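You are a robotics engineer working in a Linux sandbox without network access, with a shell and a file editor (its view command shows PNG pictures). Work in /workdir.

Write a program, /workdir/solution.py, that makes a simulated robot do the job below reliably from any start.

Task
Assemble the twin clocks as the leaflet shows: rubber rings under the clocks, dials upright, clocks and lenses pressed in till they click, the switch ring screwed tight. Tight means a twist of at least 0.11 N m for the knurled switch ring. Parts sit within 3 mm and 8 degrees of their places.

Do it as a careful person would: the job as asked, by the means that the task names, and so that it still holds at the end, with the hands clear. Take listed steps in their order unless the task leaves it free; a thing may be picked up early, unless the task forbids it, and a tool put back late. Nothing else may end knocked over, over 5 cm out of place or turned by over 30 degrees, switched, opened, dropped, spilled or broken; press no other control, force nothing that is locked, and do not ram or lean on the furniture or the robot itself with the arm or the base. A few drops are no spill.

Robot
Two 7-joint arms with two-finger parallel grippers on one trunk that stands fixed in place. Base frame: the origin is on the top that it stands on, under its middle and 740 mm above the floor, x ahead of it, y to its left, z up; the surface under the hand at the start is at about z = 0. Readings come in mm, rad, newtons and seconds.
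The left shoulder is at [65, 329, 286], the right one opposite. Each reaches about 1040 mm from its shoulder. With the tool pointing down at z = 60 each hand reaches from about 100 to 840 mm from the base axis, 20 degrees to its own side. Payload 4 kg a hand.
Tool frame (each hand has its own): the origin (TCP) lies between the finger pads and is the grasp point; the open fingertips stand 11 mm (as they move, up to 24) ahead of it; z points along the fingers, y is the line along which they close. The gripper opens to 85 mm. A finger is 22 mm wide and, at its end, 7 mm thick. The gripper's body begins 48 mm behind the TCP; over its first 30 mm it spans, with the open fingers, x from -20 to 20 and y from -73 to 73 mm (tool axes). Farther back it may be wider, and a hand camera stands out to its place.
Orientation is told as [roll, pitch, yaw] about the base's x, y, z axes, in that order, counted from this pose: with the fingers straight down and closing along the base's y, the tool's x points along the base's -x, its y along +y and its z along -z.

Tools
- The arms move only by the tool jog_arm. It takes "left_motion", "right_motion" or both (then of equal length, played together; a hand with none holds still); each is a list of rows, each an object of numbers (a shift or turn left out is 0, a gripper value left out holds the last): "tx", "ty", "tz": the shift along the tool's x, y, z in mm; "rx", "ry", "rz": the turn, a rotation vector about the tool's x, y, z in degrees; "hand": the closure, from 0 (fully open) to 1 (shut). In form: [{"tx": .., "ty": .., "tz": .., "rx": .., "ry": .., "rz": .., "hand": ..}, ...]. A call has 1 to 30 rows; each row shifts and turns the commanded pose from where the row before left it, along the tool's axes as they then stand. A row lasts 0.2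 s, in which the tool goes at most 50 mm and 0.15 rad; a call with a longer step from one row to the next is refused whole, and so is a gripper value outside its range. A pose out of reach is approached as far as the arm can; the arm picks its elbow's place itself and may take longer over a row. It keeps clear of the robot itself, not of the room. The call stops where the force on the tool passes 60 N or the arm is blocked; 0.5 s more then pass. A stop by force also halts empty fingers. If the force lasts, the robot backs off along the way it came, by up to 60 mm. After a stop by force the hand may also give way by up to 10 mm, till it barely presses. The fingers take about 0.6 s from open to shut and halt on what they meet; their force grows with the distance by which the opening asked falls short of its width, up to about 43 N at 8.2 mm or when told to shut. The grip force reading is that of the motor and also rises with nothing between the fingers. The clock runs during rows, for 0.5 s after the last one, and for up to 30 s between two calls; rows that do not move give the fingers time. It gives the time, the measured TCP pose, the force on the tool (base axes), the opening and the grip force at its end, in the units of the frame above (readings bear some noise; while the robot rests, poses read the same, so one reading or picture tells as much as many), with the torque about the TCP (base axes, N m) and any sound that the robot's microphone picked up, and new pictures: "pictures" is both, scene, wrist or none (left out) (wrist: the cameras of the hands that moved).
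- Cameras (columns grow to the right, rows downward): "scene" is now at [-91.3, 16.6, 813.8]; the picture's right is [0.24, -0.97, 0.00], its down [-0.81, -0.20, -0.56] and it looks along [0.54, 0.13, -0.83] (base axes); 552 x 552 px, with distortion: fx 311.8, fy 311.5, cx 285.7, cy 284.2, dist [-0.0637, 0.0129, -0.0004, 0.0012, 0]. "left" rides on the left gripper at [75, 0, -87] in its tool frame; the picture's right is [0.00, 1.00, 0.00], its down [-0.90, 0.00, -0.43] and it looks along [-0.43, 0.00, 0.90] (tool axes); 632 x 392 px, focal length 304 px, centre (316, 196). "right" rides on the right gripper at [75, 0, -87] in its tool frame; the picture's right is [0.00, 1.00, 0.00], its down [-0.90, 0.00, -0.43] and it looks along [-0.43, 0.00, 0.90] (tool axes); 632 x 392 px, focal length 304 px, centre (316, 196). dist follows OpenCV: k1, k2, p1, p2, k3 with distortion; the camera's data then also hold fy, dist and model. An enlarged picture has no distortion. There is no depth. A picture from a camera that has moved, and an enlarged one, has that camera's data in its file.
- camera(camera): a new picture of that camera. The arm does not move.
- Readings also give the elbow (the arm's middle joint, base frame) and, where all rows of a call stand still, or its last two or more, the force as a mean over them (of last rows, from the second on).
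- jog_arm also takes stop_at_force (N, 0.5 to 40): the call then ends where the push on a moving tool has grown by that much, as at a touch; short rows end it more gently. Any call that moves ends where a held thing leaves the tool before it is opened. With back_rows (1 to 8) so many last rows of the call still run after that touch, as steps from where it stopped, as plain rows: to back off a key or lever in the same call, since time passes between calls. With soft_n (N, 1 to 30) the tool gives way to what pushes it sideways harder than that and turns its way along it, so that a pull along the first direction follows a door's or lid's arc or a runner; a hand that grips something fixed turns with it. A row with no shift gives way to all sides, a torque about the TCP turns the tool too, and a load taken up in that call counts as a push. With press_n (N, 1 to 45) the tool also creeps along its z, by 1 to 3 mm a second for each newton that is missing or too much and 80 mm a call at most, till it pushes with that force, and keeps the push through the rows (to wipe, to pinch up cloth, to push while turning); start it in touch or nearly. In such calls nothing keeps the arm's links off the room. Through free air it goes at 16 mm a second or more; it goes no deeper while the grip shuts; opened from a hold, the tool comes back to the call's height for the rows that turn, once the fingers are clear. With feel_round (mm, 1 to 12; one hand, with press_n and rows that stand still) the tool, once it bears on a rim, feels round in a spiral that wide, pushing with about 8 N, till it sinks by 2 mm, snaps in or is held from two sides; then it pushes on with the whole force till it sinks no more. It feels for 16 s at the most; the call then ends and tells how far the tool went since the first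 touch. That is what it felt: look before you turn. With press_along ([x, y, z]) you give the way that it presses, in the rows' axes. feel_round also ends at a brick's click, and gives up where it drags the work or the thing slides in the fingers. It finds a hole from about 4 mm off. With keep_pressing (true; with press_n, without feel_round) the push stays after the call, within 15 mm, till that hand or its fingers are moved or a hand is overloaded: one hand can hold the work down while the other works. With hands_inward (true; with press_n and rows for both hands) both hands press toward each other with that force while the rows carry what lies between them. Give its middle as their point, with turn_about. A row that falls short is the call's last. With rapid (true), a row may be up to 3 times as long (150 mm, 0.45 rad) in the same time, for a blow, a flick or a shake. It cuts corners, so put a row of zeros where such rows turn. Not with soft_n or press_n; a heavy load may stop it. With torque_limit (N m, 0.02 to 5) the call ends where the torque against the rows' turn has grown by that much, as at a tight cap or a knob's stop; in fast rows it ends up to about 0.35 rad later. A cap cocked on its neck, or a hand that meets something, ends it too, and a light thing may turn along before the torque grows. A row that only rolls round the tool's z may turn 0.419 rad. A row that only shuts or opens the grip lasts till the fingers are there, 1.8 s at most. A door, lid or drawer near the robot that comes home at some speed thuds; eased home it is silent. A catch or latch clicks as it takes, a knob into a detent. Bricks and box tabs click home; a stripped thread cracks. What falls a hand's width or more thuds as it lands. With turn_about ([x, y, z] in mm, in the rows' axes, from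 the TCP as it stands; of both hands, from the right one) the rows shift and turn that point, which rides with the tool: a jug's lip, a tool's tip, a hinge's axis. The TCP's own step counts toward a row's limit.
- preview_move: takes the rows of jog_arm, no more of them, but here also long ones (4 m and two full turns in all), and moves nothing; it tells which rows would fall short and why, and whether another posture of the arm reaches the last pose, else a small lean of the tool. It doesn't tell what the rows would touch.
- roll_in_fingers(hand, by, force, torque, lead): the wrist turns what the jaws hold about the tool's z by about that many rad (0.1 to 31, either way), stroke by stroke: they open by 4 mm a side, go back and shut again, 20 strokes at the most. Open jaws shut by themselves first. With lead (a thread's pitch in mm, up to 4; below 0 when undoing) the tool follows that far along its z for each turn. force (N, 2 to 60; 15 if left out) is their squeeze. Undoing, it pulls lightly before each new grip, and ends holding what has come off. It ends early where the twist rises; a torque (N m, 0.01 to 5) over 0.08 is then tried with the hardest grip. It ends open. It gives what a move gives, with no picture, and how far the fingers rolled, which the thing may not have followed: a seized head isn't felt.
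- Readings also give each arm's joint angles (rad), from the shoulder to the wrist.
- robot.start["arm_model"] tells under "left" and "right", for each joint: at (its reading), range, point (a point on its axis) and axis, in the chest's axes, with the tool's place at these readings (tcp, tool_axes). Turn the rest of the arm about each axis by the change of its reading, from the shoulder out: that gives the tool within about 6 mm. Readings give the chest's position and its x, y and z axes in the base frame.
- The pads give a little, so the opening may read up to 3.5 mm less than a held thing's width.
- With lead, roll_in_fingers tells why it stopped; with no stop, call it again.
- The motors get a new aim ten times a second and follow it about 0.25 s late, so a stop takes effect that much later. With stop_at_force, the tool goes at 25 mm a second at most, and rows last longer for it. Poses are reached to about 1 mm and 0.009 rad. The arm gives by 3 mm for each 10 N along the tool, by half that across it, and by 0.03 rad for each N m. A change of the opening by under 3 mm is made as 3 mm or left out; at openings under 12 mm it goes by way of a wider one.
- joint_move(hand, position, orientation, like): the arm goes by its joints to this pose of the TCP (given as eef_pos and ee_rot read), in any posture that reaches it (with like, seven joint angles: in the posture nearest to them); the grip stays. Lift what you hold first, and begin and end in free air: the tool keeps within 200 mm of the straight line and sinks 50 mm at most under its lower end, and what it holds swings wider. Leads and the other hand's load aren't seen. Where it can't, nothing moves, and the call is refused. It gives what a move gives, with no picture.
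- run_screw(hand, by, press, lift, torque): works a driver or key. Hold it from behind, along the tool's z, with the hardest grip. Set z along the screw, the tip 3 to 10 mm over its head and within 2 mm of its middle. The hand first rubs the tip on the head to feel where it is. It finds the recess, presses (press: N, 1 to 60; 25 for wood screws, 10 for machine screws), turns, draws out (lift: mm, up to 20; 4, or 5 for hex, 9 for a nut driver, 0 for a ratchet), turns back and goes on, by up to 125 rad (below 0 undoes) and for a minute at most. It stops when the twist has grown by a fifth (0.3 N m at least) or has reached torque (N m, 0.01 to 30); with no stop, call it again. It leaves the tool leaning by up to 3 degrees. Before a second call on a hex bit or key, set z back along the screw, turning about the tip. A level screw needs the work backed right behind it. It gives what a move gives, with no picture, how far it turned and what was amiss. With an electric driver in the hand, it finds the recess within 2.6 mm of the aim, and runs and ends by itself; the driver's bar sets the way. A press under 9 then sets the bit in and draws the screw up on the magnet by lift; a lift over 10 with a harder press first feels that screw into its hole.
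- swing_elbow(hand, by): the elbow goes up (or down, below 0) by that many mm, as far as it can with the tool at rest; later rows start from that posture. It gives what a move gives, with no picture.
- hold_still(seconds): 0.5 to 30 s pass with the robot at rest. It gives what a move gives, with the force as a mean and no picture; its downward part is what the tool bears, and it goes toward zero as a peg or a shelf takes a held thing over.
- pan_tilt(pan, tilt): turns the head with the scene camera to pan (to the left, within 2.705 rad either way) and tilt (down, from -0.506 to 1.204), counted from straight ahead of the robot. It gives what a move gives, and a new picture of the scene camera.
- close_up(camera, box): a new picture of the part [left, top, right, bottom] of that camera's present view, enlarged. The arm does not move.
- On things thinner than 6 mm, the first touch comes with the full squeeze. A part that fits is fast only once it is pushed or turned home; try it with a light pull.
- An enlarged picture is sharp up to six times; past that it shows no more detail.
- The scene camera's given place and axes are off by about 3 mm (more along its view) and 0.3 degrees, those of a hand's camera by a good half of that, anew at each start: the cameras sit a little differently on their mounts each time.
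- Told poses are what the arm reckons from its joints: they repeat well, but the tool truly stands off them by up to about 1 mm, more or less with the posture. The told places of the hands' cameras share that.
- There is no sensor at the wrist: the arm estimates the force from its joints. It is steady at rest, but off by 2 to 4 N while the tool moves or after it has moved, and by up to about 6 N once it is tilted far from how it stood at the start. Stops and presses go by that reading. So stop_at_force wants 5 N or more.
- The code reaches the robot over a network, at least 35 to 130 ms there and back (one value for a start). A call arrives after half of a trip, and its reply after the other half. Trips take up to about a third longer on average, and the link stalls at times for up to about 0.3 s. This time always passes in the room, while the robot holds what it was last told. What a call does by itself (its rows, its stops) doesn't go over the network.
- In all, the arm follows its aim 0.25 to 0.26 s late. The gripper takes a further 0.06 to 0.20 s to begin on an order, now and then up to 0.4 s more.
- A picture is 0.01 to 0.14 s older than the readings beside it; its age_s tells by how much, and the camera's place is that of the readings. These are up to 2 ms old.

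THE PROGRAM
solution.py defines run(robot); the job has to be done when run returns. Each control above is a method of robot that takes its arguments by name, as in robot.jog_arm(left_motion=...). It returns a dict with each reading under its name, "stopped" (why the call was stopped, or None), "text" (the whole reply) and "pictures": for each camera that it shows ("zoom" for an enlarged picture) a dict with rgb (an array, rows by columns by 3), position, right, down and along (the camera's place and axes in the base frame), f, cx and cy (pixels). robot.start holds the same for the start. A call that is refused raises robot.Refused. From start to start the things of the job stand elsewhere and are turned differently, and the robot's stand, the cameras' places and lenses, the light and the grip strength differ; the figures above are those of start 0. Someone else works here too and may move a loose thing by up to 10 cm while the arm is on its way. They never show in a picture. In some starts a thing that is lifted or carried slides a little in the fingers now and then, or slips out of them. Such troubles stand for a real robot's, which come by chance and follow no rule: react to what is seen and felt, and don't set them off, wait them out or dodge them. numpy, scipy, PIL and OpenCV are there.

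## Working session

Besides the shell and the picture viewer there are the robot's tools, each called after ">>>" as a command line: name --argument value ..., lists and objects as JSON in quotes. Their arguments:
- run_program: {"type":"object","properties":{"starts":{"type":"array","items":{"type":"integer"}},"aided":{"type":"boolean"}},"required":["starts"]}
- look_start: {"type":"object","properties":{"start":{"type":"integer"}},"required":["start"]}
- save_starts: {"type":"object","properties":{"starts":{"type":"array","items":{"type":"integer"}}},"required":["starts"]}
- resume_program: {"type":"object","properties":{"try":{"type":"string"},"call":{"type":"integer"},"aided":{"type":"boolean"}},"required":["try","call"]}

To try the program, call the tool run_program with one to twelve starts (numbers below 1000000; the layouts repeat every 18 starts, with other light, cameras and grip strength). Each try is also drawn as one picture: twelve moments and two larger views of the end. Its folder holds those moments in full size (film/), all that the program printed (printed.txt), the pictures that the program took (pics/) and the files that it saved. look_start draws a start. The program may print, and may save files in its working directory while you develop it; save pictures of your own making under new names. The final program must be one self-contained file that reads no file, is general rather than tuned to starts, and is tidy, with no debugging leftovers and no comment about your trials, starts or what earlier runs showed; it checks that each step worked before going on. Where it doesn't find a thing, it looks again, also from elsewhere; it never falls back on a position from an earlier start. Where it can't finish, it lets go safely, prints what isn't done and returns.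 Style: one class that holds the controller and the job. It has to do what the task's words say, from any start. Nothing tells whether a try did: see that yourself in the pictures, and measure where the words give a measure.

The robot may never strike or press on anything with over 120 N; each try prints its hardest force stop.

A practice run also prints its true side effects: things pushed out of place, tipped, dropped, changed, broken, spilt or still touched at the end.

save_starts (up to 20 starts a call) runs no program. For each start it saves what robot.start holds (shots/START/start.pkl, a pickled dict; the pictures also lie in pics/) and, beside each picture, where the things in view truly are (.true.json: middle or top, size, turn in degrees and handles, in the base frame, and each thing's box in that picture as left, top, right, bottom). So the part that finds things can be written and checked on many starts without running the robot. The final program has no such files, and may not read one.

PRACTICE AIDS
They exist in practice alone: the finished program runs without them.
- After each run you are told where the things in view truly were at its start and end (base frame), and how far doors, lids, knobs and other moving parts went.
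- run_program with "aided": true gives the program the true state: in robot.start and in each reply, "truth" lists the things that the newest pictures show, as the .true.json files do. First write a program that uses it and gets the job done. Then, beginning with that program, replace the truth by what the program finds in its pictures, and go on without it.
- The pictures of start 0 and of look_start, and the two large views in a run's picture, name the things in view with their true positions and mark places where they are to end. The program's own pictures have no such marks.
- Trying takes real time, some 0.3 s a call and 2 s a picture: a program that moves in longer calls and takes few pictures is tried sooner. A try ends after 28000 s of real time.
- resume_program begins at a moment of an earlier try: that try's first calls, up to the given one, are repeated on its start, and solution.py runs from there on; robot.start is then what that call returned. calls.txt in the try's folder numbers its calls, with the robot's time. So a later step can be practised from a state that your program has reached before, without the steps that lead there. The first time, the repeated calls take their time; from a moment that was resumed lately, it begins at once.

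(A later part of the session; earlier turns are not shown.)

View /workdir/v/a.png

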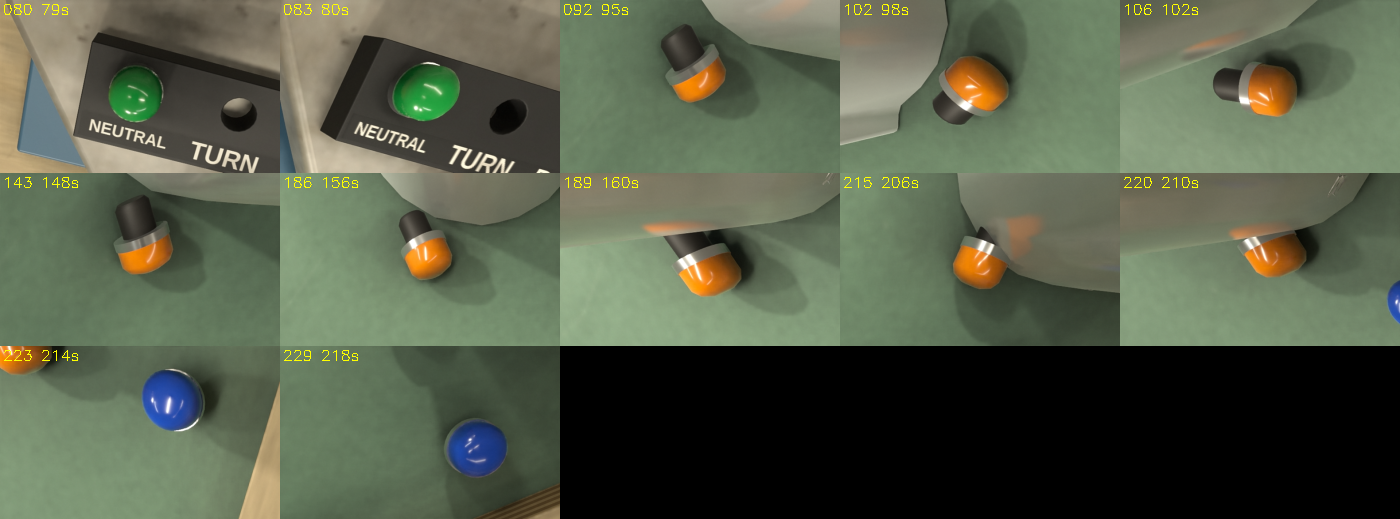

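```bash
cd /workdir; cat src/10_motion.py
```

```text
    # ------------------------------------------------------------------ arms

    def pose(self, hand):
        rotation = Rotation.from_euler("xyz", self.state[hand + "_ee_rot"]).as_matrix()
        return np.array(self.state[hand + "_eef_pos"], float), rotation @ TOOL_DOWN

    def width(self, hand):
        return self.state[hand + "_width"]

    def jog(self, hand, rows, **options):
        """Moves a hand, and listens for a part that snaps in or pops out again."""
        self.state = self.robot.jog_arm(**{hand + "_motion": rows}, **options)
        sounds = " ".join(line for line in self.state["text"].splitlines() if line.startswith("heard"))
        self.clicked = (self.clicked or "snap" in sounds) and "pop" not in sounds
        return self.state

    def open_to(self, hand, width):
        self.jog(hand, [{"hand": float(np.clip(1 - width / FULL_OPENING, 0, 1))}])

    @staticmethod
    def line(start, end, step=45.0, long_way=False):
        """Poses from start (left out) to end, straight, in steps that one row may take."""
        (p0, r0), (p1, r1) = start, end
        lean = Rotation.from_matrix(swing(UP, r0.T @ r1[:, 2]))
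        rest = lean.as_matrix().T @ r0.T @ r1
        spin = np.arctan2(rest[1, 0], rest[0, 0])
        if long_way:
            spin -= np.copysign(2 * np.pi, spin)
        angle = np.hypot(lean.magnitude(), spin)
        count = max(1, int(np.ceil(max(np.linalg.norm(p1 - p0) / step, angle / 0.14) - 1e-6)))
        return [(p0 + (p1 - p0) * t, r0 @ turn(lean.as_rotvec(), t) @ turn(UP, spin * t))
                for t in np.arange(1, count + 1) / count]

    def rows(self, hand, path):
        rows = []
        for (p0, r0), (p1, r1) in zip([self.pose(hand)] + path, path):
            step = np.r_[r0.T @ (p1 - p0), Rotation.from_matrix(r0.T @ r1).as_rotvec() / DEG]
            rows.append(dict(zip(("tx", "ty", "tz", "rx", "ry", "rz"), map(float, step))))
        return rows

    def shortfall(self, hand, path):
        """What the robot objects to in a path; empty if all of it is in reach."""
        keep = np.unique(np.linspace(0, len(path) - 1, min(len(path), 30)).round().astype(int))
        try:
            reply = self.robot.preview_move(**{hand + "_motion": self.rows(hand, [path[i] for i in keep])})
        except self.robot.Refused as refusal:
            return str(refusal)
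        return reply["text"] if "fall short" in reply["text"] else ""

    def follow(self, hand, path, **options):
        """Runs along a path; tells whether the robot stopped on the way."""
        rows = self.rows(hand, [pose for a, b in zip([self.pose(hand)] + path, path) for pose in self.line(a, b, 48)])
        for first in range(0, len(rows), 30):
            if self.jog(hand, rows[first:first + 30], **options)["stopped"]:
                return True
        return False

    def glide(self, hand, path):
        """Runs along a path on which nothing should be met."""
        if self.follow(hand, path):
            raise Setback(f"the {hand} arm was stopped on its way: {self.state['stopped']}")

    def move(self, hand, position, rotation=None, step=45.0, **options):
        start = self.pose(hand)
        end = (np.asarray(position, float), start[1] if rotation is None else rotation)
        return self.follow(hand, self.line(start, end, step), **options)

    def feel_towards(self, hand, position, rotation, step=45.0):
        """Goes on till a touch stops the tool twice at one place; tells how far short it ends."""
        touched = None
        for force in (8, 10, 10, 10):
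            stopped = self.move(hand, position, rotation, step, stop_at_force=force)
            here = self.pose(hand)[0]
            if stopped: log("   touch", here - position, self.state[hand + "_contact_force"], self.state["stopped"][:150])  # DEBUG
            if "left the tool" in (self.state["stopped"] or ""):
                raise Setback("the part has slipped out of the fingers")
            if not stopped or touched is not None and np.linalg.norm(here - touched) < 1:
                break
            touched, step = here, 2.0
        return float(np.linalg.norm(here - position))

    def forward(self, hand, joints):
        """Tool pose, joint axes and points on them for some joint angles."""
        model = self.robot.start["arm_model"][hand]
        rotation, shift = np.eye(3), np.array(self.robot.start["chest position"], float)
        axes, points = [], []
        for axis, point, angle in zip(np.array(model["axis"]), np.array(model["point"]), joints - model["at"]):
            axes.append(rotation @ axis)
            points.append(rotation @ point + shift)
            rotation = rotation @ cv2.Rodrigues(unit(axis) * angle)[0]
            shift = points[-1] - rotation @ point
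        tool = rotation @ np.array(model["tool_axes"]).T
        return rotation @ model["tcp"] + shift, tool, np.array(axes), np.array(points)

    def postures(self, hand, position, rotation):
        """Joint angles that reach a pose, those with a high elbow and far from their ends first."""
        low, high = np.array(self.robot.start["arm_model"][hand]["range"]).T
        found = []
        for shoulder, bend, wrist in itertools.product((0.0, 0.8, 1.8), (0.8, -0.8), (-1.5, 1.5)):
            joints = np.array([shoulder, 0.3, 0.0, 1.9, 0.0, bend, wrist])
            for count in range(60):
                tcp, tool, axes, points = self.forward(hand, joints)
                error = np.r_[(position - tcp) / 300, cv2.Rodrigues(rotation @ tool.T)[0].ravel()]
                jacobian = np.vstack([np.cross(axes, tcp - points).T / 300, axes.T])
                inverse = jacobian.T @ np.linalg.inv(jacobian @ jacobian.T + 2e-3 * np.eye(6))
                wish = -((2 * joints - low - high) / (high - low)) ** 5
                wish[:3] += np.cross(axes[:3], points[3] - points[:3])[:, 2] / 1200
                change = inverse @ error + (np.eye(7) - inverse @ jacobian) @ wish * (count < 50) * 0.4
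                joints = np.clip(joints + change * min(1, 0.4 / (np.abs(change).max() + 1e-9)), low, high)
            room = np.minimum(joints - low, high - joints)[[0, 1, 2, 4, 5, 6]].min()
            if np.linalg.norm(error) < 0.015 and points[3][2] > 280:
                found.append((min(room, 0.9) + points[3][2] / 600, joints))
        return [joints for _, joints in sorted(found, key=lambda entry: -entry[0])]

    @staticmethod
    def reach_margin(hand, position, rotation):
        """A quick guess, in mm, of how well the arm's links can take up a pose."""
        wrist = position - WRIST_TO_TCP * rotation[:, 2] - SHOULDER[hand]
        distance = np.linalg.norm(wrist)
        margin = min(distance - 250, 722 - distance)
        if margin < 0:
            return margin
        along = (UPPER_ARM ** 2 - FOREARM ** 2 + distance ** 2) / (2 * distance)
        side = unit(np.cross(wrist, UP + 1e-6))
        swivel = np.linspace(-1.1, 1.1, 7)[:, None]
        outward = np.cos(swivel) * np.cross(side, wrist / distance) + np.sin(swivel) * side
        elbows = wrist / distance * along + outward * np.sqrt(UPPER_ARM ** 2 - along ** 2)
        bend = np.arccos(np.clip((wrist - elbows) @ rotation[:, 2] / FOREARM, -1, 1)).min()
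        return min(margin, (1.95 - bend) * 200)

    @staticmethod
    def finger_points(width):
        """Points on the outside of both pads, in the tool's frame."""
        return np.array([(x, side * (width / 2 + depth), tip_reach(width) - back)
                         for x in np.linspace(-PAD_HALF_WIDTH, PAD_HALF_WIDTH, 5) for side in (1, -1)
                         for back, thickness in FINGER_THICKNESS.items() for depth in (0, thickness)])

    @staticmethod
    def finger_hulls(width):
        """Convex bodies, in the tool's frame, that hold the fingers."""
        tip = tip_reach(width)
        pad, knuckle = [(12, 8, tip + 1), (12, 11, tip - 38)], [(15, 14, tip - 36), (21, 34, -48)]
        return [np.array([(x, side * (width / 2 + y), z) for half, out, z in piece
                          for x in (-half, half) for y in (-0.5, out)])
                for side in (1, -1) for piece in (pad, knuckle)]

    @staticmethod
    def hand_points(width):
        """Points on the outside of the knuckles, the hand, its camera and the wrist."""
        tip = tip_reach(width)
        knuckles = [(x * half, y * (width / 2 + out), z)
                    for half, out, z in ((14, 12, tip - 38), (14, 22, tip - 55), (20, 31, -48), (20, 31, -78))
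                    for x in (-1, 0, 1) for y in (-1, -0.5, 0, 0.5, 1)]
        wrist = [(radius * np.cos(a), radius * np.sin(a), -back)
                 for back in range(80, 330, 24) for radius in [np.interp(back, (80, 145, 320), (38, 47, 55))]
                 for a in np.arange(12) * np.pi / 6]
        camera = list(itertools.product((55, 90), (-22, 0, 22), (-75, -110)))
        camera += list(itertools.product((78,), (-46, 0, 46), (-145, -175)))
        return np.array(knuckles + wrist + camera, float)

    @staticmethod
    def load_points(grip):
        return SHAPES[grip.name].corners[::3] @ swing(UP, grip.axis).T * 1.05 + grip.centre

    def tool_points(self, width, grip=None):
        load = [self.load_points(grip)] if grip else []
        return np.vstack([self.finger_points(width), self.hand_points(width)] + load)

    def holding(self, hand):
        return self.grip if self.grip and self.grip.hand == hand else None

    def height_at(self, points, heights=None):
        cells = ((points[..., :2] - MAP_ORIGIN) / MAP_CELL).round().astype(int)
        cells = np.clip(cells, 0, np.array(MAP_SHAPE) - 1)
        return (self.heights if heights is None else heights)[cells[..., 0], cells[..., 1]]

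    def clearance(self, path, points, heights):
        """The least room, along a path, of some tool points over a map."""
        world = np.concatenate([points @ rotation.T + position for position, rotation in path])
        return float((world[:, 2] - self.height_at(world, heights)).min())

    def headroom(self, path):
        """The least room, along a path, between the wrist and the wall or the shelf on it."""
        wrists = np.array([position - WRIST_TO_TCP * rotation[:, 2] for position, rotation in path])
        room = np.maximum(SHELF_FRONT - wrists[:, 0], SHELF_UNDERSIDE - wrists[:, 2])
        if self.board is not None:
            room = np.minimum(room, WALL_BEHIND_BOARD - (wrists - [*self.board[:2], 0]) @ heading(self.board[2]))
        return float(room.min() - WRIST_RADIUS)

    def round_the_housing(self, first, last, step, long_way):
        """Like a line, but bent so that what is carried does not hang over the housing's recesses."""
        path = self.line(first, last, 0.7 * step, long_way)
        start, end = (complex(*(position[:2] - self.housing[:2])) for position, _ in (first, last))
        shares = np.arange(1, len(path) + 1) / len(path)
        spots = start * (end / start) ** shares
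        spots *= np.maximum(1, SKIRTING_RADIUS * np.sqrt(np.abs(np.sin(np.pi * shares))) / np.abs(spots))
        return [(np.r_[self.housing[:2] + [spot.real, spot.imag], position[2]], rotation)
                for spot, (position, rotation) in zip(spots, path)]

    def by_the_lane(self, first, last, step, long_way):
        """Like a line, but along the open lane with the tool upright."""
        lane = [(np.r_[OPEN_LANE, p[1:]], swing(r[:, 2], -UP) @ r) for p, r in (first, last)]
        return self.line(first, lane[0], step) + self.line(*lane, step, long_way) + self.line(lane[1], last, step)

    def routes(self, hand, goal):
        """Ways through free air to a pose, the best first."""
        start, load = self.pose(hand), self.holding(hand)
        points = self.tool_points(self.width(hand), load)
        step = 30.0 if load else 45.0
        ways = [self.round_the_housing] * bool(load) + [self.line, self.by_the_lane]
        for way, long_way in itertools.product(ways, (False, True)):
            for level in (0, 130, 160, 195, 240, 300):
                first, last = ((np.r_[p[:2], max(p[2], level)], r) for p, r in (start, goal))
                across = way(first, last, step, long_way)
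                if (self.clearance(across, points, self.airspace) >= HEADWAY
                        and self.headroom([first] + across) >= min(self.headroom([start]), 0) - 4):
                    rise = self.line(start, first, step) if first[0][2] > start[0][2] else []
                    sink = self.line(last, goal, step) if last[0][2] > goal[0][2] else []
                    yield rise + across + sink
                    break

    def change_posture(self, hand, goal):
        """High over the bench, goes by the joints into a posture that suits the goal."""
        postures = self.postures(hand, *goal)[:2]
        position = self.pose(hand)[0]
        if not postures:
            return
        self.move(hand, np.r_[position[:2], max(position[2], 190)])
        self.move(hand, [290, position[1], 230])
        if self.pose(hand)[0][2] < 200 or self.pose(hand)[0][0] > 330:
            return
        stage = [290 + min(0, WRIST_TO_TCP * goal[1][0, 2]) / 2, goal[0][1], 240]
        angles = Rotation.from_matrix(turn(UP, 1e-4) @ turn([1, 0, 0], 1e-4) @ goal[1] @ TOOL_DOWN).as_euler("xyz")
        for joints in postures:
            try:
                self.state = self.robot.joint_move(hand=hand, position=list(map(float, stage)),
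                                                   orientation=angles.tolist(), like=joints.tolist())
                return
            except self.robot.Refused:
                log("joint move refused")
                continue

    def travel(self, hand, position, rotation, then=(), insist=True):
        """Goes through free air to a pose from which the poses in `then` are in reach too."""
        goal = (np.asarray(position, float), rotation)
        onward = [pose for a, b in zip([goal, *then], then) for pose in self.line(a, b)]
        for changed in (False, True):
            objections = []
            for path in self.routes(hand, goal):
                objections.append(self.shortfall(hand, path + onward))
                if not objections[-1]:
                    self.glide(hand, path)
                    return True
                if "no clear posture" in objections[-1]:
                    return False
            if changed or not insist or not objections:
                return False
            self.change_posture(hand, goal)

    def park(self, hand):
        """Takes a hand out to its side, unfolding a shoulder that has gone over the top."""
        goal = (PARKING[hand], turn(UP, SIDE[hand] * 70 * DEG) @ TOOL_DOWN)
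        if np.linalg.norm(self.pose(hand)[0] - goal[0]) > 30:
            if max(self.state[hand + "_joint angles"][:2]) < 0:
                self.change_posture(hand, goal)
                log("unfold", hand, self.state[hand + "_joint angles"])
            if not self.travel(hand, *goal):
                position = self.pose(hand)[0]
                self.move(hand, [OPEN_LANE, position[1], max(position[2], 200)])

    def use(self, hand):
        """Clears the bench for one hand."""
        self.park("left" if hand == "right" else "right")
```

```bash
cd /workdir; for r in 046_start1020 046_start30 046_start210; do echo == $r; grep -n -B3 -A3 "^rake " runs/$r/log.txt | cut -c1-330 | grep -v survey; done; awk '$1>118 && $1<195' runs/046_start1020/joints.txt | cut -c1-150
```

```text
== 046_start1020
53-   objection right [  6. 270.  31.] [ 0.46  0.26 -0.85] [ 0.87 -0.31  0.37] right hand would fall short: row 19, 20, 21, 22, 23, 24, 25, 26, 27, 28, 29, 30 (row 19: joint 7 at its end (1 is at the shoulder); short by 3.0 mm and 0.279 rad; another posture of the arm reaches the last pose)
54-   no route right [-24.45 206.01 139.29] [ 0.26  0.46 -0.85] [ 0.95 -0.29  0.14] from [157.8 201.4 147.5]
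55-   objection right [  6. 270.  31.] [ 0.46  0.26 -0.85] [-0.87  0.31 -0.37] right hand would fall short: row 16, 17, 18, 19, 20, 21, 22, 23, 24, 25, 26, 27, 28, 29, 30 (row 16: the arm would meet the robot's body; short by 8.0 mm and 0.175 rad; another posture of the arm reaches the last pose)
56:rake right [  5.72 270.23  30.56] [ 57.96 -15.53   0.  ] False [ 0.46  0.26 -0.85] [-0.87  0.31 -0.37]
57-raked [ 21.6 266.2  30. ]
58------ orange lens 131.6
--
103-options 30 ['r-3.6', 'r-3.6', 'r-3.5', 'r-3.5']
104-   no route right [-10.86 184.37 166.29] [ 0.26  0.46 -0.85] [ 0.07 -0.89 -0.46] from [215.1 271.1 147.8]
105-   no route right [ 36.34 171.3  164.95] [ 0.    0.53 -0.85] [-0.   -0.85 -0.53] from [215.1 271.1 147.8]
106:rake right [ 22.18 260.49  29.73] [60.  0.  0.] False [ 0.6   0.35 -0.72] [ 0.79 -0.12  0.6 ]
107-raked [ 49.9 260.6  29.1]
108------ orange lens 192.6
== 046_start30
43-   objection right [  5. 270.  31.] [ 0.46  0.26 -0.85] [ 0.87 -0.31  0.37] right hand would fall short: row 21, 22, 23, 24 (row 21: the arm would meet the robot's body; short by 33.0 mm and 0.052 rad; another posture of the arm reaches the last pose)
44-   objection right [  5. 270.  31.] [ 0.46  0.26 -0.85] [ 0.87 -0.31  0.37] right hand would fall short: row 19, 20, 21, 22, 23, 24, 25, 26, 27, 28, 29, 30 (row 19: joint 7 at its end (1 is at the shoulder); short by 4.0 mm and 0.262 rad; another posture of the arm reaches the last pose)
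45-   no route right [-18.65 217.59 118.09] [ 0.26  0.46 -0.85] [ 0.95 -0.29  0.14] from [154.1 163.2 126.1]
46:rake right [  4.9  270.35  30.56] [ 57.96 -15.53   0.  ] False [ 0.46  0.26 -0.85] [-0.87  0.31 -0.37]
47-raked [ 22.2 265.6  30.4]
48------ orange lens 138.2
--
122-   objection right [ 15. 268.  31.] [ 0.46  0.26 -0.85] [-0.17 -0.91 -0.37] right hand would fall short: row 4, 5, 6, 7, 8 (row 4: the arm would meet the other arm; short by 5.0 mm and 0.0 rad; another posture of the arm reaches the last pose)
123-   objection right [ 15. 268.  31.] [ 0.46  0.26 -0.85] [-0.17 -0.91 -0.37] right hand would fall short: row 13, 14, 15, 16 (row 13: the arm would meet the other arm; short by 35.0 mm and 0.052 rad; another posture of the arm reaches the last pose)
124-   objection right [ 15. 268.  31.] [ 0.46  0.26 -0.85] [-0.17 -0.91 -0.37] right hand would fall short: row 27, 28, 29, 30 (row 27: the arm would meet the robot's body; short by 71.0 mm and 0.122 rad; another posture of the arm reaches the last pose)
125:rake right [ 11.89 275.71  27.68] [ 42.43 -42.43   0.  ] False [ 0.6   0.35 -0.72] [ 0.64 -0.74  0.18]
126-raked [ 52.9 236.   27.3]
127------ orange lens 219.3
128-   objection right [ 350. -560.  180.] [ 0.  0. -1.] [-0.34  0.94  0.  ] right hand would fall short: row 6, 7, 8, 9, 10, 11, 12, 13, 14, 15, 20, 21, 22, 23, 24, 25, 26, 27, 28, 29, 30 (row 6: joint 7 at its end (1 is at the shoulder); short by 11.0 mm and 0.035 rad; another posture of the arm reaches the last pose)
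== 046_start210
38-   no route right [-10.92 182.81 158.59] [ 0.3   0.49 -0.82] [-0.46 -0.68 -0.57] from [ 348.7 -559.8  178.9]
39-   objection right [ 38. 264.  29.] [ 0.17  0.3  -0.94] [-0.52 -0.78 -0.34] right hand would fall short: row 30 (row 30: the arm would meet the robot's body; short by 7.0 mm and 0.0 rad; no clear posture reaches the last pose from here; it does with the tool turned by [0.14, 0.209, 0.087] rad about the base axes)
40-options 30 ['r-3.9', 'r-3.9', 'r-3.7', 'r-3.5']
41:rake right [  4.33 274.31  28.97] [ 51.96 -30.     0.  ] False [ 0.6   0.35 -0.72] [-0.74  0.57 -0.35]
42-raked [ 53.4 246.4  29.2]
43------ orange lens 138.4
--
51-options 30 ['r-3.1', 'r-3.0', 'r-2.9', 'r-2.9']
52-   no route right [ -4.34 183.85 166.29] [ 0.26  0.46 -0.85] [ 0.07 -0.89 -0.46] from [100.8 195.6 118.9]
53-   no route right [ 42.86 170.78 164.95] [ 0.    0.53 -0.85] [-0.   -0.85 -0.53] from [100.8 195.6 118.9]
54:rake right [ 45.58 257.28  30.61] [60.  0.  0.] False [-0.26  0.46 -0.85] [-0.07 -0.89 -0.46]
55-   touch [-35.2  -0.1   0.9] [0.0, -0.5, 0.2] stopped in row 9 (right hand): the force on the tool changed by as much as was asked; the commanded pose now lies on the row's line, as far along as t
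56-   touch [-11.6   0.8   3.6] [-0.8, 1.3, 0.5] stopped in row 14 (right hand): the force on the tool changed by as much as was asked; the commanded pose now lies on the row's line, as far along as 
57-raked [101.2 258.5  31.3]
119.7 r 30 [  1. 243. 300.] [ 0.41  0.24 -0.88] -19 [ 1.72  0.6  -0.39  1.21  0.73  1.39  0.69] [ 32. -95. 634.]
122.4 r 6 [-42. 242. 120.] [ 0.46  0.26 -0.85] -20 [ 1.67  0.92 -0.68  1.43  1.16  1.29  0.17] [ 34.   1. 545.]
127.1 r 3 [  7. 271.  30.] [ 0.46  0.26 -0.85] -20 [ 1.61  1.06 -0.59  1.44  1.28  1.13  0.13] [ 51.  35. 495.]
129.1 r 16 [ 27. 265.  30.] [ 0.46  0.26 -0.85] -20 [ 1.58  1.04 -0.58  1.49  1.29  1.1   0.12] [ 64.  31. 502.]
129.8 r 1 [ 22. 266.  30.] [ 0.46  0.26 -0.85] -20 [ 1.59  1.04 -0.58  1.48  1.29  1.11  0.12] [ 60.  32. 501.]
131.6 r 5 [-22. 241. 111.] [ 0.46  0.26 -0.85] -20 [ 1.64  0.91 -0.65  1.47  1.16  1.24  0.17] [ 42.  -2. 548.]
138.6 r 30 [ 339. -471.  302.] [ 0.01 -0.   -1.  ] -64 [-1.08  0.05 -0.63  1.83  0.03  1.26  2.46] [  63. -350.  706.]
140.3 r 6 [ 350. -560.  182.] [ 0.  0. -1.] -70 [-1.11  0.36 -0.56  1.93  0.24  0.92  2.35] [ 118. -462.  681.]
148.8 r 19 [ 24. 191. 118.] [ 0.01 -0.   -1.  ] -70 [ 1.4   0.73 -0.41  1.49  0.33  0.99  0.02] [113. -55. 600.]
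150.5 r 2 [ 24. 190. 191.] [ 0.  0. -1.] -70 [ 1.38  0.64 -0.44  1.4   0.29  1.16  0.06] [113. -85. 624.]
152.0 r 6 [ 55. 191. 194.] [-0. -0. -1.] -70 [ 1.32  0.64 -0.45  1.4   0.28  1.17  0.12] [128. -90. 625.]
154.2 r 1 [ 55. 191. 194.] [-0. -0. -1.] -70 [ 1.32  0.64 -0.45  1.4   0.28  1.17  0.12] [128. -90. 625.]
154.9 r 6 [ 56. 191. 194.] [-0. -0. -1.] -70 [ 1.32  0.64 -0.45  1.39  0.28  1.17  0.12] [128. -90. 625.]
156.9 r 3 [116. 154. 164.] [-0.13  0.35 -0.93] -70 [ 0.88  0.48 -0.6   1.94  0.17  0.46  0.4 ] [ 186. -187.  661.]
160.1 r 4 [215. 271. 148.] [-0.   -0.01 -1.  ] -70 [ 1.15  0.92 -0.4   0.99  0.32  1.29  0.43] [200. -29. 544.]
167.2 r 1 [215. 271. 148.] [-0. -0. -1.] -70 [ 1.15  0.91 -0.39  1.    0.32  1.29  0.43] [200. -29. 545.]
168.2 r 1 [215. 271. 148.] [-0. -0. -1.] -70 [ 1.15  0.91 -0.39  1.    0.32  1.29  0.43] [200. -29. 545.]
169.2 r 1 [215. 271. 148.] [-0. -0. -1.] -70 [ 1.15  0.91 -0.39  1.    0.32  1.29  0.43] [200. -29. 545.]
170.2 r 1 [215. 271. 148.] [-0. -0. -1.] -70 [ 1.15  0.92 -0.39  1.    0.32  1.29  0.42] [200. -29. 545.]
173.3 r 1 [215. 271. 148.] [-0. -0. -1.] -70 [ 1.15  0.92 -0.39  1.    0.32  1.29  0.42] [200. -29. 545.]
181.6 r 26 [-56. 215. 123.] [ 0.6   0.35 -0.72] 171 [ 1.66  1.11 -1.03  1.51  1.53  1.71 -2.99] [ 36.  44. 477.]
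187.5 r 3 [ 23. 260.  29.] [ 0.6   0.34 -0.72] 171 [ 1.52  1.25 -0.92  1.51  1.69  1.54 -2.97] [ 86.  67. 423.]
190.0 r 16 [ 55. 260.  29.] [ 0.6   0.34 -0.72] 171 [ 1.46  1.24 -0.91  1.56  1.72  1.51 -2.97] [113.  62. 429.]
190.8 r 1 [ 50. 261.  29.] [ 0.6   0.34 -0.72] 171 [ 1.47  1.24 -0.91  1.55  1.72  1.52 -2.97] [109.  63. 428.]
192.6 r 6 [-23. 219. 115.] [ 0.6   0.34 -0.72] 171 [ 1.58  1.1  -1.02  1.57  1.54  1.67 -2.98] [ 63.  43. 481.]
```

```bash
cd /workdir; cat src/20_camera.py; cat src/45_survey.py; cat src/70_job.py
```

```text
    # --------------------------------------------------------------- cameras

    def view(self, camera, picture):
        """A picture with its camera's place, corrected by what is known of the mount."""
        image = np.ascontiguousarray(picture["rgb"])
        focal, centre = float(picture["f"]), np.array([picture["cx"], picture["cy"]]) - 0.5
        if picture.get("dist") is not None:
            lens = np.array([[focal, 0, centre[0]], [0, picture.get("fy", focal), centre[1]], [0, 0, 1]])
            ideal = np.array([[focal, 0, centre[0]], [0, focal, centre[1]], [0, 0, 1]])
            image = cv2.undistort(image, lens, np.array(picture["dist"], float), None, ideal)
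        axes = np.column_stack([picture["right"], picture["down"], picture["along"]])
        view = Record(camera=camera, image=image, focal=focal, centre=centre, seen=np.ones(image.shape[:2], np.float32),
                      told=(np.array(picture["position"], float), axes), aim=np.eye(3))
        self.remount(view, self.mount[camera])
        if camera not in HANDS:
            return view
        position, rotation = self.pose(camera)
        return self.masked(view, [finger @ rotation.T + position for finger in self.finger_hulls(self.width(camera))])

    def masked(self, view, bodies):
        """A view without what lies within the outlines of some convex bodies."""
        view = Record(**{**vars(view), "seen": view.seen.copy()})
        for points in bodies:
            pixels = np.clip(self.project(view, points), -1e5, 1e5).round().astype(np.int32)
            cv2.fillConvexPoly(view.seen, cv2.convexHull(pixels), 0)
        return view

    @staticmethod
    def remount(view, mount):
        position, axes = view.told
        view.position, view.axes = position + axes @ mount[:3], axes @ cv2.Rodrigues(mount[3:])[0] @ view.aim
        return view

    @staticmethod
    def project(view, points):
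        local = (points - view.position) @ view.axes
        return local[..., :2] / np.maximum(local[..., 2:], 1e-3) * view.focal + view.centre

    @staticmethod
    def rays(view, pixels):
        flat = (np.asarray(pixels, float) - view.centre) / view.focal
        return unit(np.concatenate([flat, np.ones_like(flat[..., :1])], -1) @ view.axes.T)

    def on_level(self, view, pixels, z):
        rays = self.rays(view, pixels)
        return view.position + rays * (z - view.position[2]) / np.minimum(rays[..., 2:], -1e-3)

    def picture(self, camera):
        return self.view(camera, self.robot.camera(camera=camera)["pictures"][camera])

    def enlarged(self, camera, box):
        reply = self.robot.close_up(camera=camera, box=[int(round(edge)) for edge in box])
        return self.view(camera, reply["pictures"]["zoom"])

    @staticmethod
    def hand_pixel(pose, point):
        """Where a point shows in the picture of a hand at this pose, and how far off it is."""
        position, rotation = pose
        local = (rotation @ CAMERA_AXES).T @ (point - position - rotation @ CAMERA_AT)
        return local[:2] / max(local[2], 1e-3) * CAMERA_FOCAL + CAMERA_SIZE / 2, local[2]

    def close_up(self, hand, point, radius):
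        pixel, depth = self.hand_pixel(self.pose(hand), point)
        half = CAMERA_SIZE / 2 * np.clip(radius / max(depth, 1) * CAMERA_FOCAL / (CAMERA_SIZE[1] / 2), 0.2, 1)
        pixel = np.clip(pixel, half, CAMERA_SIZE - half)
        return self.enlarged(hand, np.r_[pixel - half, pixel + half])

    def in_sight(self, eye, point, radius):
        """Whether nothing on the map stands between an eye and a point."""
        length = np.linalg.norm(eye - point)
        samples = point + np.linspace(radius + 3, length, 40)[:, None] * (eye - point) / length
        return bool((samples[:, 2] > self.height_at(samples)).all())

    def viewpoints(self, hand, point, radius, distance, unlike=()):
        """Tool poses that show a point clear of the fingers, from new directions, the nearest first."""
        here, turned = self.pose(hand)
        yaw = np.arctan2(-turned[1, 0], -turned[0, 0])
        points = self.tool_points(self.width(hand))
        options = []
        for bearing, slant, far in itertools.product(np.arange(12) * 30 * DEG, (18 * DEG, 33 * DEG), (1, 1.35)):
            outward = heading(bearing) * np.sin(slant) + UP * np.cos(slant)
            eye = point + outward * distance * far
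            spread = min([angle_between(outward, other.position - point) for other in unlike], default=1.0)
            if spread < 28 * DEG or not self.in_sight(eye, point, radius):
                continue
            hampered = not self.in_sight(eye, point, 9)
            for spin, pitch in itertools.product(np.arange(-3, 5) * 45 * DEG, (0, 22 * DEG)):
                rotation = turn(UP, yaw + spin) @ turn([0, 1, 0], pitch) @ TOOL_DOWN
                position = eye - rotation @ CAMERA_AT
                (u, v), depth = self.hand_pixel((position, rotation), point)
                size = radius / max(depth, 1) * CAMERA_FOCAL
                if abs(u - CAMERA_SIZE[0] / 2) + size < 270 and size + 5 < v < 232 - size:
                    cost = (np.linalg.norm(position - here) / 150 + abs(spin) + 2 * pitch + 5 * (far - 1)
                            + 4 * (hampered - min(spread, 50 * DEG)))
                    options.append((cost, position, rotation))
        for _, position, rotation in sorted(options, key=lambda option: option[0]):
            if (self.reach_margin(hand, position, rotation) > 15 and self.headroom([(position, rotation)]) > 0
                    and self.clearance([(position, rotation)], points, self.airspace) > HEADWAY):
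                yield position, rotation

    def look_at(self, hand, point, radius, unlike=()):
        """An enlarged picture of a point from a new direction, in a list that is empty if there is none."""
        for count, pose in enumerate(itertools.islice(self.viewpoints(hand, point, radius, 200, unlike), 14)):
            if self.travel(hand, *pose, insist=count % 5 == 4):
                return [self.close_up(hand, point, radius)]
        return []

    def fixtures(self):
        """Outlines, at their tops, of the housing with what is fitted to it."""
        fitted = [circle(*seat.at, seat.foot + SHAPES[seat.part].height, SHAPES[seat.part].radius)
                  for seat in self.fitted]
        return [self.placed(self.housing, block) for block in HOUSING_BLOCKS + fitted]

    def leaflet_sheet(self):
        return self.placed(self.leaflet, on_leaflet(rectangle(0, 297, -212, 212, 0)))

    def draw_maps(self):
        """The heights of what stands fixed, and those that a travelling hand keeps above."""
        def raised(heights, tops):
            for top in tops:
                cells = ((top[:, :2] - MAP_ORIGIN) / MAP_CELL * 16).round().astype(np.int32)[:, ::-1]
                layer = cv2.fillConvexPoly(np.zeros_like(heights), cv2.convexHull(cells.copy()), top[0, 2], shift=4)
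                heights = np.maximum(heights, layer)
            return heights

        slope = np.tan(LEAFLET_LEAN)
        bench = [self.placed(self.board, top) for top in (rectangle(-110, 110, -280, 280, BOARD_TOP), LENS_HOLDER)]
        bench += [self.placed(self.leaflet, rectangle(z * slope - 3, 180, -214, 214, z)) for z in range(4, 272, 4)]
        bench = raised(np.zeros(MAP_SHAPE, np.float32), bench + self.fixtures())
        margin = cv2.getStructuringElement(cv2.MORPH_ELLIPSE, (9, 9))
        self.heights = raised(bench, ROBOT_BLOCKS)
        self.airspace = np.maximum(cv2.dilate(self.heights, None), cv2.dilate(bench, margin)).clip(CLUTTER_HEIGHT)

    def blocking(self, on_housing):
        """Bodies in whose outlines no part is looked for."""
        blocks = ROBOT_BLOCKS + ([] if on_housing else self.fixtures())
        bodies = [np.vstack([np.minimum(top, [np.inf, np.inf, 300]), top * [1, 1, 0]]) for top in blocks]
        return bodies + [self.leaflet_sheet()]

    def grounded(self, view, pixel, lift):
        """The point that shows at a pixel, if it is so far over the map."""
        ray = self.on_level(view, pixel, np.arange(135.0, 0, -2)[:, None])
        return ray[np.argmax(ray[:, 2] <= np.minimum(self.height_at(ray), CUP_RIM) + lift)]

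    def sightings(self, view, sign, on_housing):
        """Points where a view shows a sign of a part, each with how well it does."""
        shade, band, lacking, lift, _ = sign
        grain, middle = 1.5, np.array(view.image.shape[1::-1]) / 2
        middle = self.on_level(view, middle, BOARD_TOP + lift)
        top = self.redrawn(self.masked(view, self.blocking(on_housing)), middle, 400, grain, -UP)

        def share(name, inner, outer):
            steps = np.arange(-round(outer / grain), round(outer / grain) + 1) * grain
            radii = np.hypot(steps, steps[:, None])
            kernel = ((radii >= inner) & (radii <= outer)).astype(np.float32)
            has, seen = (cv2.filter2D(image, -1, kernel / kernel.sum())
                         for image in (self.shade(top, name) * top.seen, top.seen))
            return has / np.maximum(seen, 0.6), seen

        score = share(shade, *band)[0]
        for has, seen in (share(shade if on_housing else "taken", *other) for other in lacking):
            score -= 0.7 * has + 0.3 * (1 - seen)
        peaks = (score >= cv2.dilate(score, np.ones((17, 17), np.uint8))) & (score > 0.12)
        found = []
        for row, column in zip(*np.nonzero(peaks)):
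            point = self.grounded(top, (column, row), lift)
            if ((BENCH_AREA[0] < point[:2]) & (point[:2] < BENCH_AREA[1])).all():
                darkness = sample(self.shade(top, "dim"), self.project(top, point + circle(0, 0, 8, 10))).mean()
                found.append(Record(point=point, score=float(score[row, column]), darkness=darkness))
        return found

    # --------------------------------------------------------------- fitting

    def seat_centre(self, seat, foot=None):
        height = (seat.foot if foot is None else foot) + SHAPES[seat.part].height / 2
        return self.placed(self.housing, [*seat.at, height])

    @staticmethod
    def beneath(seat):
        return [other for other in SEATS[:SEATS.index(seat)] if other.at == seat.at]

    def needle_aim(self):
        return heading(self.housing[2] + NEEDLE_AT_REST)

    def fitting_rotation(self, near):
        """The tool's orientation, close to a given one, that holds the part upright and a dial the right way up."""
        grip = self.grip
        rotation = swing(near @ grip.axis, UP) @ near
        if grip.needle is not None:
            needle = rotation @ grip.needle
            rotation = turn(UP, np.arctan2(*self.needle_aim()[1::-1]) - np.arctan2(*needle[1::-1])) @ rotation
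        return rotation

    def tool_over(self, seat, foot, rotation):
        return self.seat_centre(seat, foot) - rotation @ self.grip.centre

    def foot_height(self):
        position, rotation = self.pose(self.grip.hand)
        return (position + rotation @ self.grip.centre)[2] - SHAPES[self.grip.name].height / 2

    def awkwardness(self, hand, seat, rotation):
        """A cost for fitting with the tool so turned: the wrist near its ends, or the part over the recesses."""
        waiting = self.seat_centre(seat) - SIGHTING_OFFSET * rotation[:, 0] - self.placed(self.housing, [*RECESS, 0])
        return 2 * self.wrist_strain(hand, rotation) + ramp(np.linalg.norm(waiting[:2]), 90, 30)

    def carry_to(self, seat):
        """Carries the held part to where the hand's camera looks down on its seat; tells whether that is in reach."""
        hand = self.grip.hand
        level = max(top[0, 2] for top in self.fixtures()) + HEADWAY + 12
        turns = (0, 30, -30, 60, -60, 90, -90, 135, -135, 180) if self.grip.needle is None else (0,)
        options = [(self.fitting_rotation(turn(UP, angle * DEG) @ self.pose(hand)[1]), angle) for angle in turns]
        options.sort(key=lambda option: self.awkwardness(hand, seat, option[0]) + abs(option[1]) / 400)
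        for insist, batch in ((False, options), (True, options[:1])):
            for rotation, _ in batch:
                above, home = (self.tool_over(seat, foot, rotation) for foot in (level, seat.foot))
                then = [(above, rotation), (home, rotation)]
                if self.travel(hand, above - SIGHTING_OFFSET * rotation[:, 0], rotation, then, insist):
                    return True
        return False

    def sight_seat(self, seat):
        """Measures the housing past the held part."""
        hand = self.grip.hand
        position, rotation = self.pose(hand)
        view = self.close_up(hand, self.seat_centre(seat, seat.mouth), 70)
        view = self.masked(view, [self.load_points(self.grip) @ rotation.T + position])
        place, quality = self.track_housing([view], 15, np.arange(-9, 10, 1.5) * DEG, (4, 3, 2.5, 2, 1.5, 1, 1), 0.4)
        log("sight seat", (place - self.housing) * [1, 1, 57.3], quality)
        save("seat", view, self, (housing_model(self.fitted), place))
        for other in self.beneath(seat):
            centre = self.placed(place, [*other.at, self.seat_centre(other)[2]])
            log("beneath", self.likeness(other.part, [view], centre, UP))
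            if self.likeness(other.part, [view], centre, UP)[0, 1] < -0.1:
                self.fitted.remove(other)
                raise Setback(f"the {other.label} is gone")
        if quality < 0.4:
            raise Setback("the housing is not where it was")
        self.housing = place

    def press(self, hand, force, **options):
        """Presses straight down."""
        down = (self.pose(hand)[1].T @ -UP).tolist()
        self.jog(hand, [{}] * 10, press_n=force, press_along=down, **options)
        log("press", force, options, self.pose(hand)[0], np.array(self.state[hand + "_ee_rot"]) / DEG, self.state[hand + "_contact_force"], brief(self.state))

    def enter(self, seat):
        """Lowers the held part into the mouth of its seat, feeling for it if it does not slip in.

        If a clock will not go in, the ring beneath it has to be looked at again."""
        hand, kind = self.grip.hand, KIND[seat.part]
        rotation = self.fitting_rotation(self.pose(hand)[1])
        level = self.foot_height()
        above, near = ((self.tool_over(seat, foot, rotation), rotation) for foot in (level, seat.mouth + 8))
        self.glide(hand, self.line(self.pose(hand), above, 20) + self.line(above, near, 15))
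        inside = max(seat.foot + 3, seat.mouth - 20) if kind == "clock" else seat.mouth - 5
        self.check_grip()
        self.begun.add(seat.label)
        self.clicked = False
        self.feel_towards(hand, self.tool_over(seat, inside, rotation), rotation, 3)
        log("enter foot", self.foot_height(), inside, np.array(self.state[hand + "_ee_rot"]) / DEG, self.state[hand + "_contact_force"], brief(self.state))
        if self.foot_height() > inside + 2.2:
            self.press(hand, 10, feel_round=4)
            log("felt foot", self.foot_height())
        if self.foot_height() > (CUP_LEDGE if kind == "clock" else seat.mouth) - 2:
            self.grip.for_fitting = False
            self.fitted = [other for other in self.fitted if other not in self.beneath(seat)]
            raise Setback(f"the {seat.label} does not go in")

    def lower_onto(self, seat, hand, height, start):
        """Brings the empty, upright tool down over a seat."""
        rotation = swing(self.pose(hand)[1][:, 2], -UP) @ self.pose(hand)[1]
        position = np.r_[self.seat_centre(seat)[:2], height]
        if not self.travel(hand, position + start * UP, rotation, [(position, rotation)]):
            raise Setback(f"the {seat.label} is out of reach")
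        self.feel_towards(hand, position, rotation)

    def push_home(self, seat, hand):
        """Presses on the top of a lens or on the bezel of a clock with the fingertips; tells whether it clicked."""
        width = 44 if KIND[seat.part] == "clock" else 0
        self.clicked = False
        self.open_to(hand, width)
        self.lower_onto(seat, hand, seat.foot + SHAPES[seat.part].height + tip_reach(width) + 2, 30)
        self.press(hand, 34)
        self.withdraw(hand)
        return self.clicked

    def tighten(self, hand):
        """Screws the switch ring down; tells whether the twist rose to the torque.

        A ring that only spins is that much likelier to lie upside down."""
        for _ in range(3):
            self.state = self.robot.roll_in_fingers(hand=hand, by=10, force=30, lead=THREAD_PITCH,
                                                    torque=TIGHTENING_TORQUE)
            log("roll", self.pose(hand)[0], brief(self.state))
            if self.state["stopped"]:
                break
        tight = "rose to the torque" in self.state["text"]
        if not tight:
            self.ring_top = self.ring_top - UP
        self.open_to(hand, 44)
        self.withdraw(hand)
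        return tight

    def square_dial(self):
        """Takes a last look at a clock in its cup, as it may have turned in the fingers, and sets its dial upright."""
        self.look_in_hand()
        position, rotation = self.pose(self.grip.hand)
        error = self.dial_error(rotation @ self.grip.needle)
        log("square", error / DEG)
        if abs(error) > 1.5 * DEG:
            self.move(self.grip.hand, position, turn(UP, -error) @ rotation)

    def fasten(self, seat):
        hand, kind = self.grip.hand, KIND[seat.part]
        self.enter(seat)
        if kind == "clock":
            self.square_dial()
        if not self.clicked:
            self.press(hand, HOLDS[kind].force)
        log("pressed foot", self.foot_height(), seat.foot)
        if kind == "switch ring":
            self.grip = None
            fast = self.tighten(hand)
        else:
            self.let_go(10)
            fast = self.clicked or kind == "rubber ring" or self.push_home(seat, hand)
        if fast:
            self.fastened.add(seat.label)

    def dial_error(self, needle):
        return wrap(np.arctan2(*needle[1::-1]) - self.housing[2] - NEEDLE_AT_REST)

    def inspect(self, seat, hands):
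        """Looks at a seat from two sides; tells whether its part is on it as it should be."""
        centre, kind = self.seat_centre(seat), KIND[seat.part]
        views = self.two_views(centre, SHAPES[seat.part].size + 14, hands)
        if not views:
            raise Setback(f"the {seat.label} can not be looked at")
        part = self.refine(seat.part, views, centre, UP, (2, 2, 2, 0.06, 0.06))
        for view in views: save("inspect", view, self, part)  # DEBUG
        truly(self, seat.part, centre, np.eye(3))
        miss, tilt = part.centre - centre, angle_between(part.axis, UP)
        log("sits?", seat.label, miss, tilt / DEG, part.scores.ravel())
        if kind == "clock":
            needle, clarity, _ = self.read_dial(views, part)
            log("dial error", self.dial_error(needle) / DEG, clarity)
            if clarity > 0.1 and abs(self.dial_error(needle)) > 7 * DEG:
                return False
        if kind == "rubber ring" and part.scores[:, 0].mean() < 0.7:
            return False
        depth, lean = (2.5, 4 * DEG) if SHAPES[seat.part].bore else (4.5, 8 * DEG)
        return self.plausible(part) and np.linalg.norm(miss[:2]) < 3.5 and abs(miss[2]) < depth and tilt < lean

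    def finish_in_place(self, seat, part):
        """Fastens a part that is on its seat already; tells whether that was what it needed."""
        hand, kind = part.views[0].camera, KIND[seat.part]
        miss = part.centre - self.seat_centre(seat)
        if np.linalg.norm(miss[:2]) > 3.5 or miss[2] > 5 or not self.upright(part):
            return False
        if kind == "rubber ring":
            return self.inspect(seat, [hand])
        if kind == "clock" and abs(self.dial_error(part.needle)) > 6.5 * DEG:
            return False
        if seat.label in self.fastened:
            return True
        if kind == "switch ring":
            self.open_to(hand, 44)
            self.lower_onto(seat, hand, part.centre[2] - 3 + tip_reach(31), 30)
            return self.tighten(hand)
        return self.push_home(seat, hand)

    def ways_to_fetch(self, seat, part):
        """Lists of options to get at a part, the most promising first; failures bring others to the front."""
        failures = sum(np.linalg.norm(position - part.centre) < 60 for position, _ in self.failed_tries)
        if failures % 3 == 2:
            yield self.raking_strokes(part)
        yield self.grasps(part, seat, True, self.heights)
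        yield self.grasps(part, seat, False, self.heights)
        if failures % 3 == 0:
            yield self.raking_strokes(part)
        yield self.grasps(part, seat, False, cv2.erode(self.heights, np.ones((3, 3), np.uint8)) - 4)
        yield self.raking_strokes(part)

    def fetch(self, seat, part):
        """Takes a part up, or else gets it to where it can be taken up next time."""
        self.begun.discard(seat.label)
        self.fastened.discard(seat.label)
        self.last_seen[part.name], self.earlier_overview = part.centre, self.overview
        option = next(filter(None, map(self.approach, self.ways_to_fetch(seat, part))), None)
        if not option:
            self.dead_ends = [part.centre]
            raise Setback(f"the {part.name} lies where no hand can get at it")
        if not option.grip:
            self.rake(part, option)
        elif not self.pick(part, option) and seat.part != "switch ring":
            self.fastened.add(seat.label)

    def advance(self, seat):
        """One round towards filling a seat; tells whether it is filled."""
        self.survey()
        if not self.grip:
            part = self.find(seat)
            if self.finish_in_place(seat, part):
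                return True
            self.fetch(seat, part)
        if not self.grip:
            return False
        hand = self.grip.hand
        if self.grip.for_fitting and self.grip.name == seat.part and self.carry_to(seat):
            self.sight_seat(seat)
            self.look_in_hand()
            if self.grip.for_fitting:
                self.fasten(seat)
                if seat.label not in self.fastened or not self.inspect(seat, [hand, *HANDS]):
                    raise Setback(f"the {seat.label} is not home")
                return True
        else:
            self.look_in_hand()
        self.set_down()
        return False

    def recover(self):
        """After a setback: notes a part that is lost, and lifts both hands clear."""
        grip = self.grip
        if grip:
            self.state = self.robot.hold_still(seconds=1.5)
            log("recover width", self.width(grip.hand), self.pose(grip.hand)[0], brief(self.state))
            if abs(self.width(grip.hand) - grip.width) > 3.2:
                position, rotation = self.pose(grip.hand)
                below = position + rotation @ grip.centre
                self.last_seen[grip.name] = np.r_[below[:2], self.height_at(below) + SHAPES[grip.name].height / 2]
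                self.open_to(grip.hand, grip.width + 15)
                self.grip = None
        for hand in HANDS:
            points = self.tool_points(self.width(hand), self.holding(hand))
            if self.clearance([self.pose(hand)], points, self.airspace) < 3 * HEADWAY:
                self.withdraw(hand)

    def attempt(self, step, *arguments):
        """Runs a step and gives its result; after a setback it gets the hands clear and gives None."""
        try:
            return step(*arguments)
        except (Setback, self.robot.Refused, ValueError, cv2.error) as setback:
            log(f"Setback: {setback}", trace(setback))
            if step != self.recover:
                self.hindrances.update({seat.label: str(setback) for seat in self.in_work})
                self.attempt(self.recover)
        return None

    def let_down(self):
        """Lowers what is still held till it touches, beside the work, and lets go of it."""
        hand = self.grip.hand
        self.park(hand)
        position, rotation = self.pose(hand)
        self.feel_towards(hand, np.r_[position[:2], 20], rotation)
        self.let_go(12)

    def next_seat(self, rounds):
        """The first seat in the leaflet's order that is open and still worth a try."""
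        for seat in SEATS:
            ready = all(other in self.fitted for other in self.beneath(seat))
            if seat not in self.fitted and ready and rounds.count(seat) < ROUNDS_PER_SEAT:
                return seat
        return None

    def fill_seats(self):
        rounds = []
        self.hindrances.clear()
        while (seat := self.next_seat(rounds)) and self.state["clock"] < TIME_ALLOWED:
            rounds.append(seat)
            self.in_work = [seat]
            log("-----", seat.label, self.state["clock"])
            if self.attempt(self.advance, seat):
                self.fitted.append(seat)
                self.last_seen.pop(seat.part, None)

    def assemble(self):
        """Fills the seats one by one, then puts down what is still held and takes both hands clear."""
        if any(self.attempt(self.learn_bench, pan) for pan in (0.15, 0.15, 0.4, -0.1)):
            self.fill_seats()
        self.in_work = []
        for step in (self.set_down, self.let_down):
            if self.grip:
                self.attempt(step)
        for hand in HANDS:
            self.attempt(self.park, hand)
        missing = [seat.label for seat in SEATS if seat not in self.fitted]
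        for label in missing:
            print(f"Not done: the {label}. Last hindrance: {self.hindrances.get(label, 'none')}.")
        if not missing:
            print("The twin clocks are assembled.")


def run(robot):
    ClockAssembler(robot).assemble()
```

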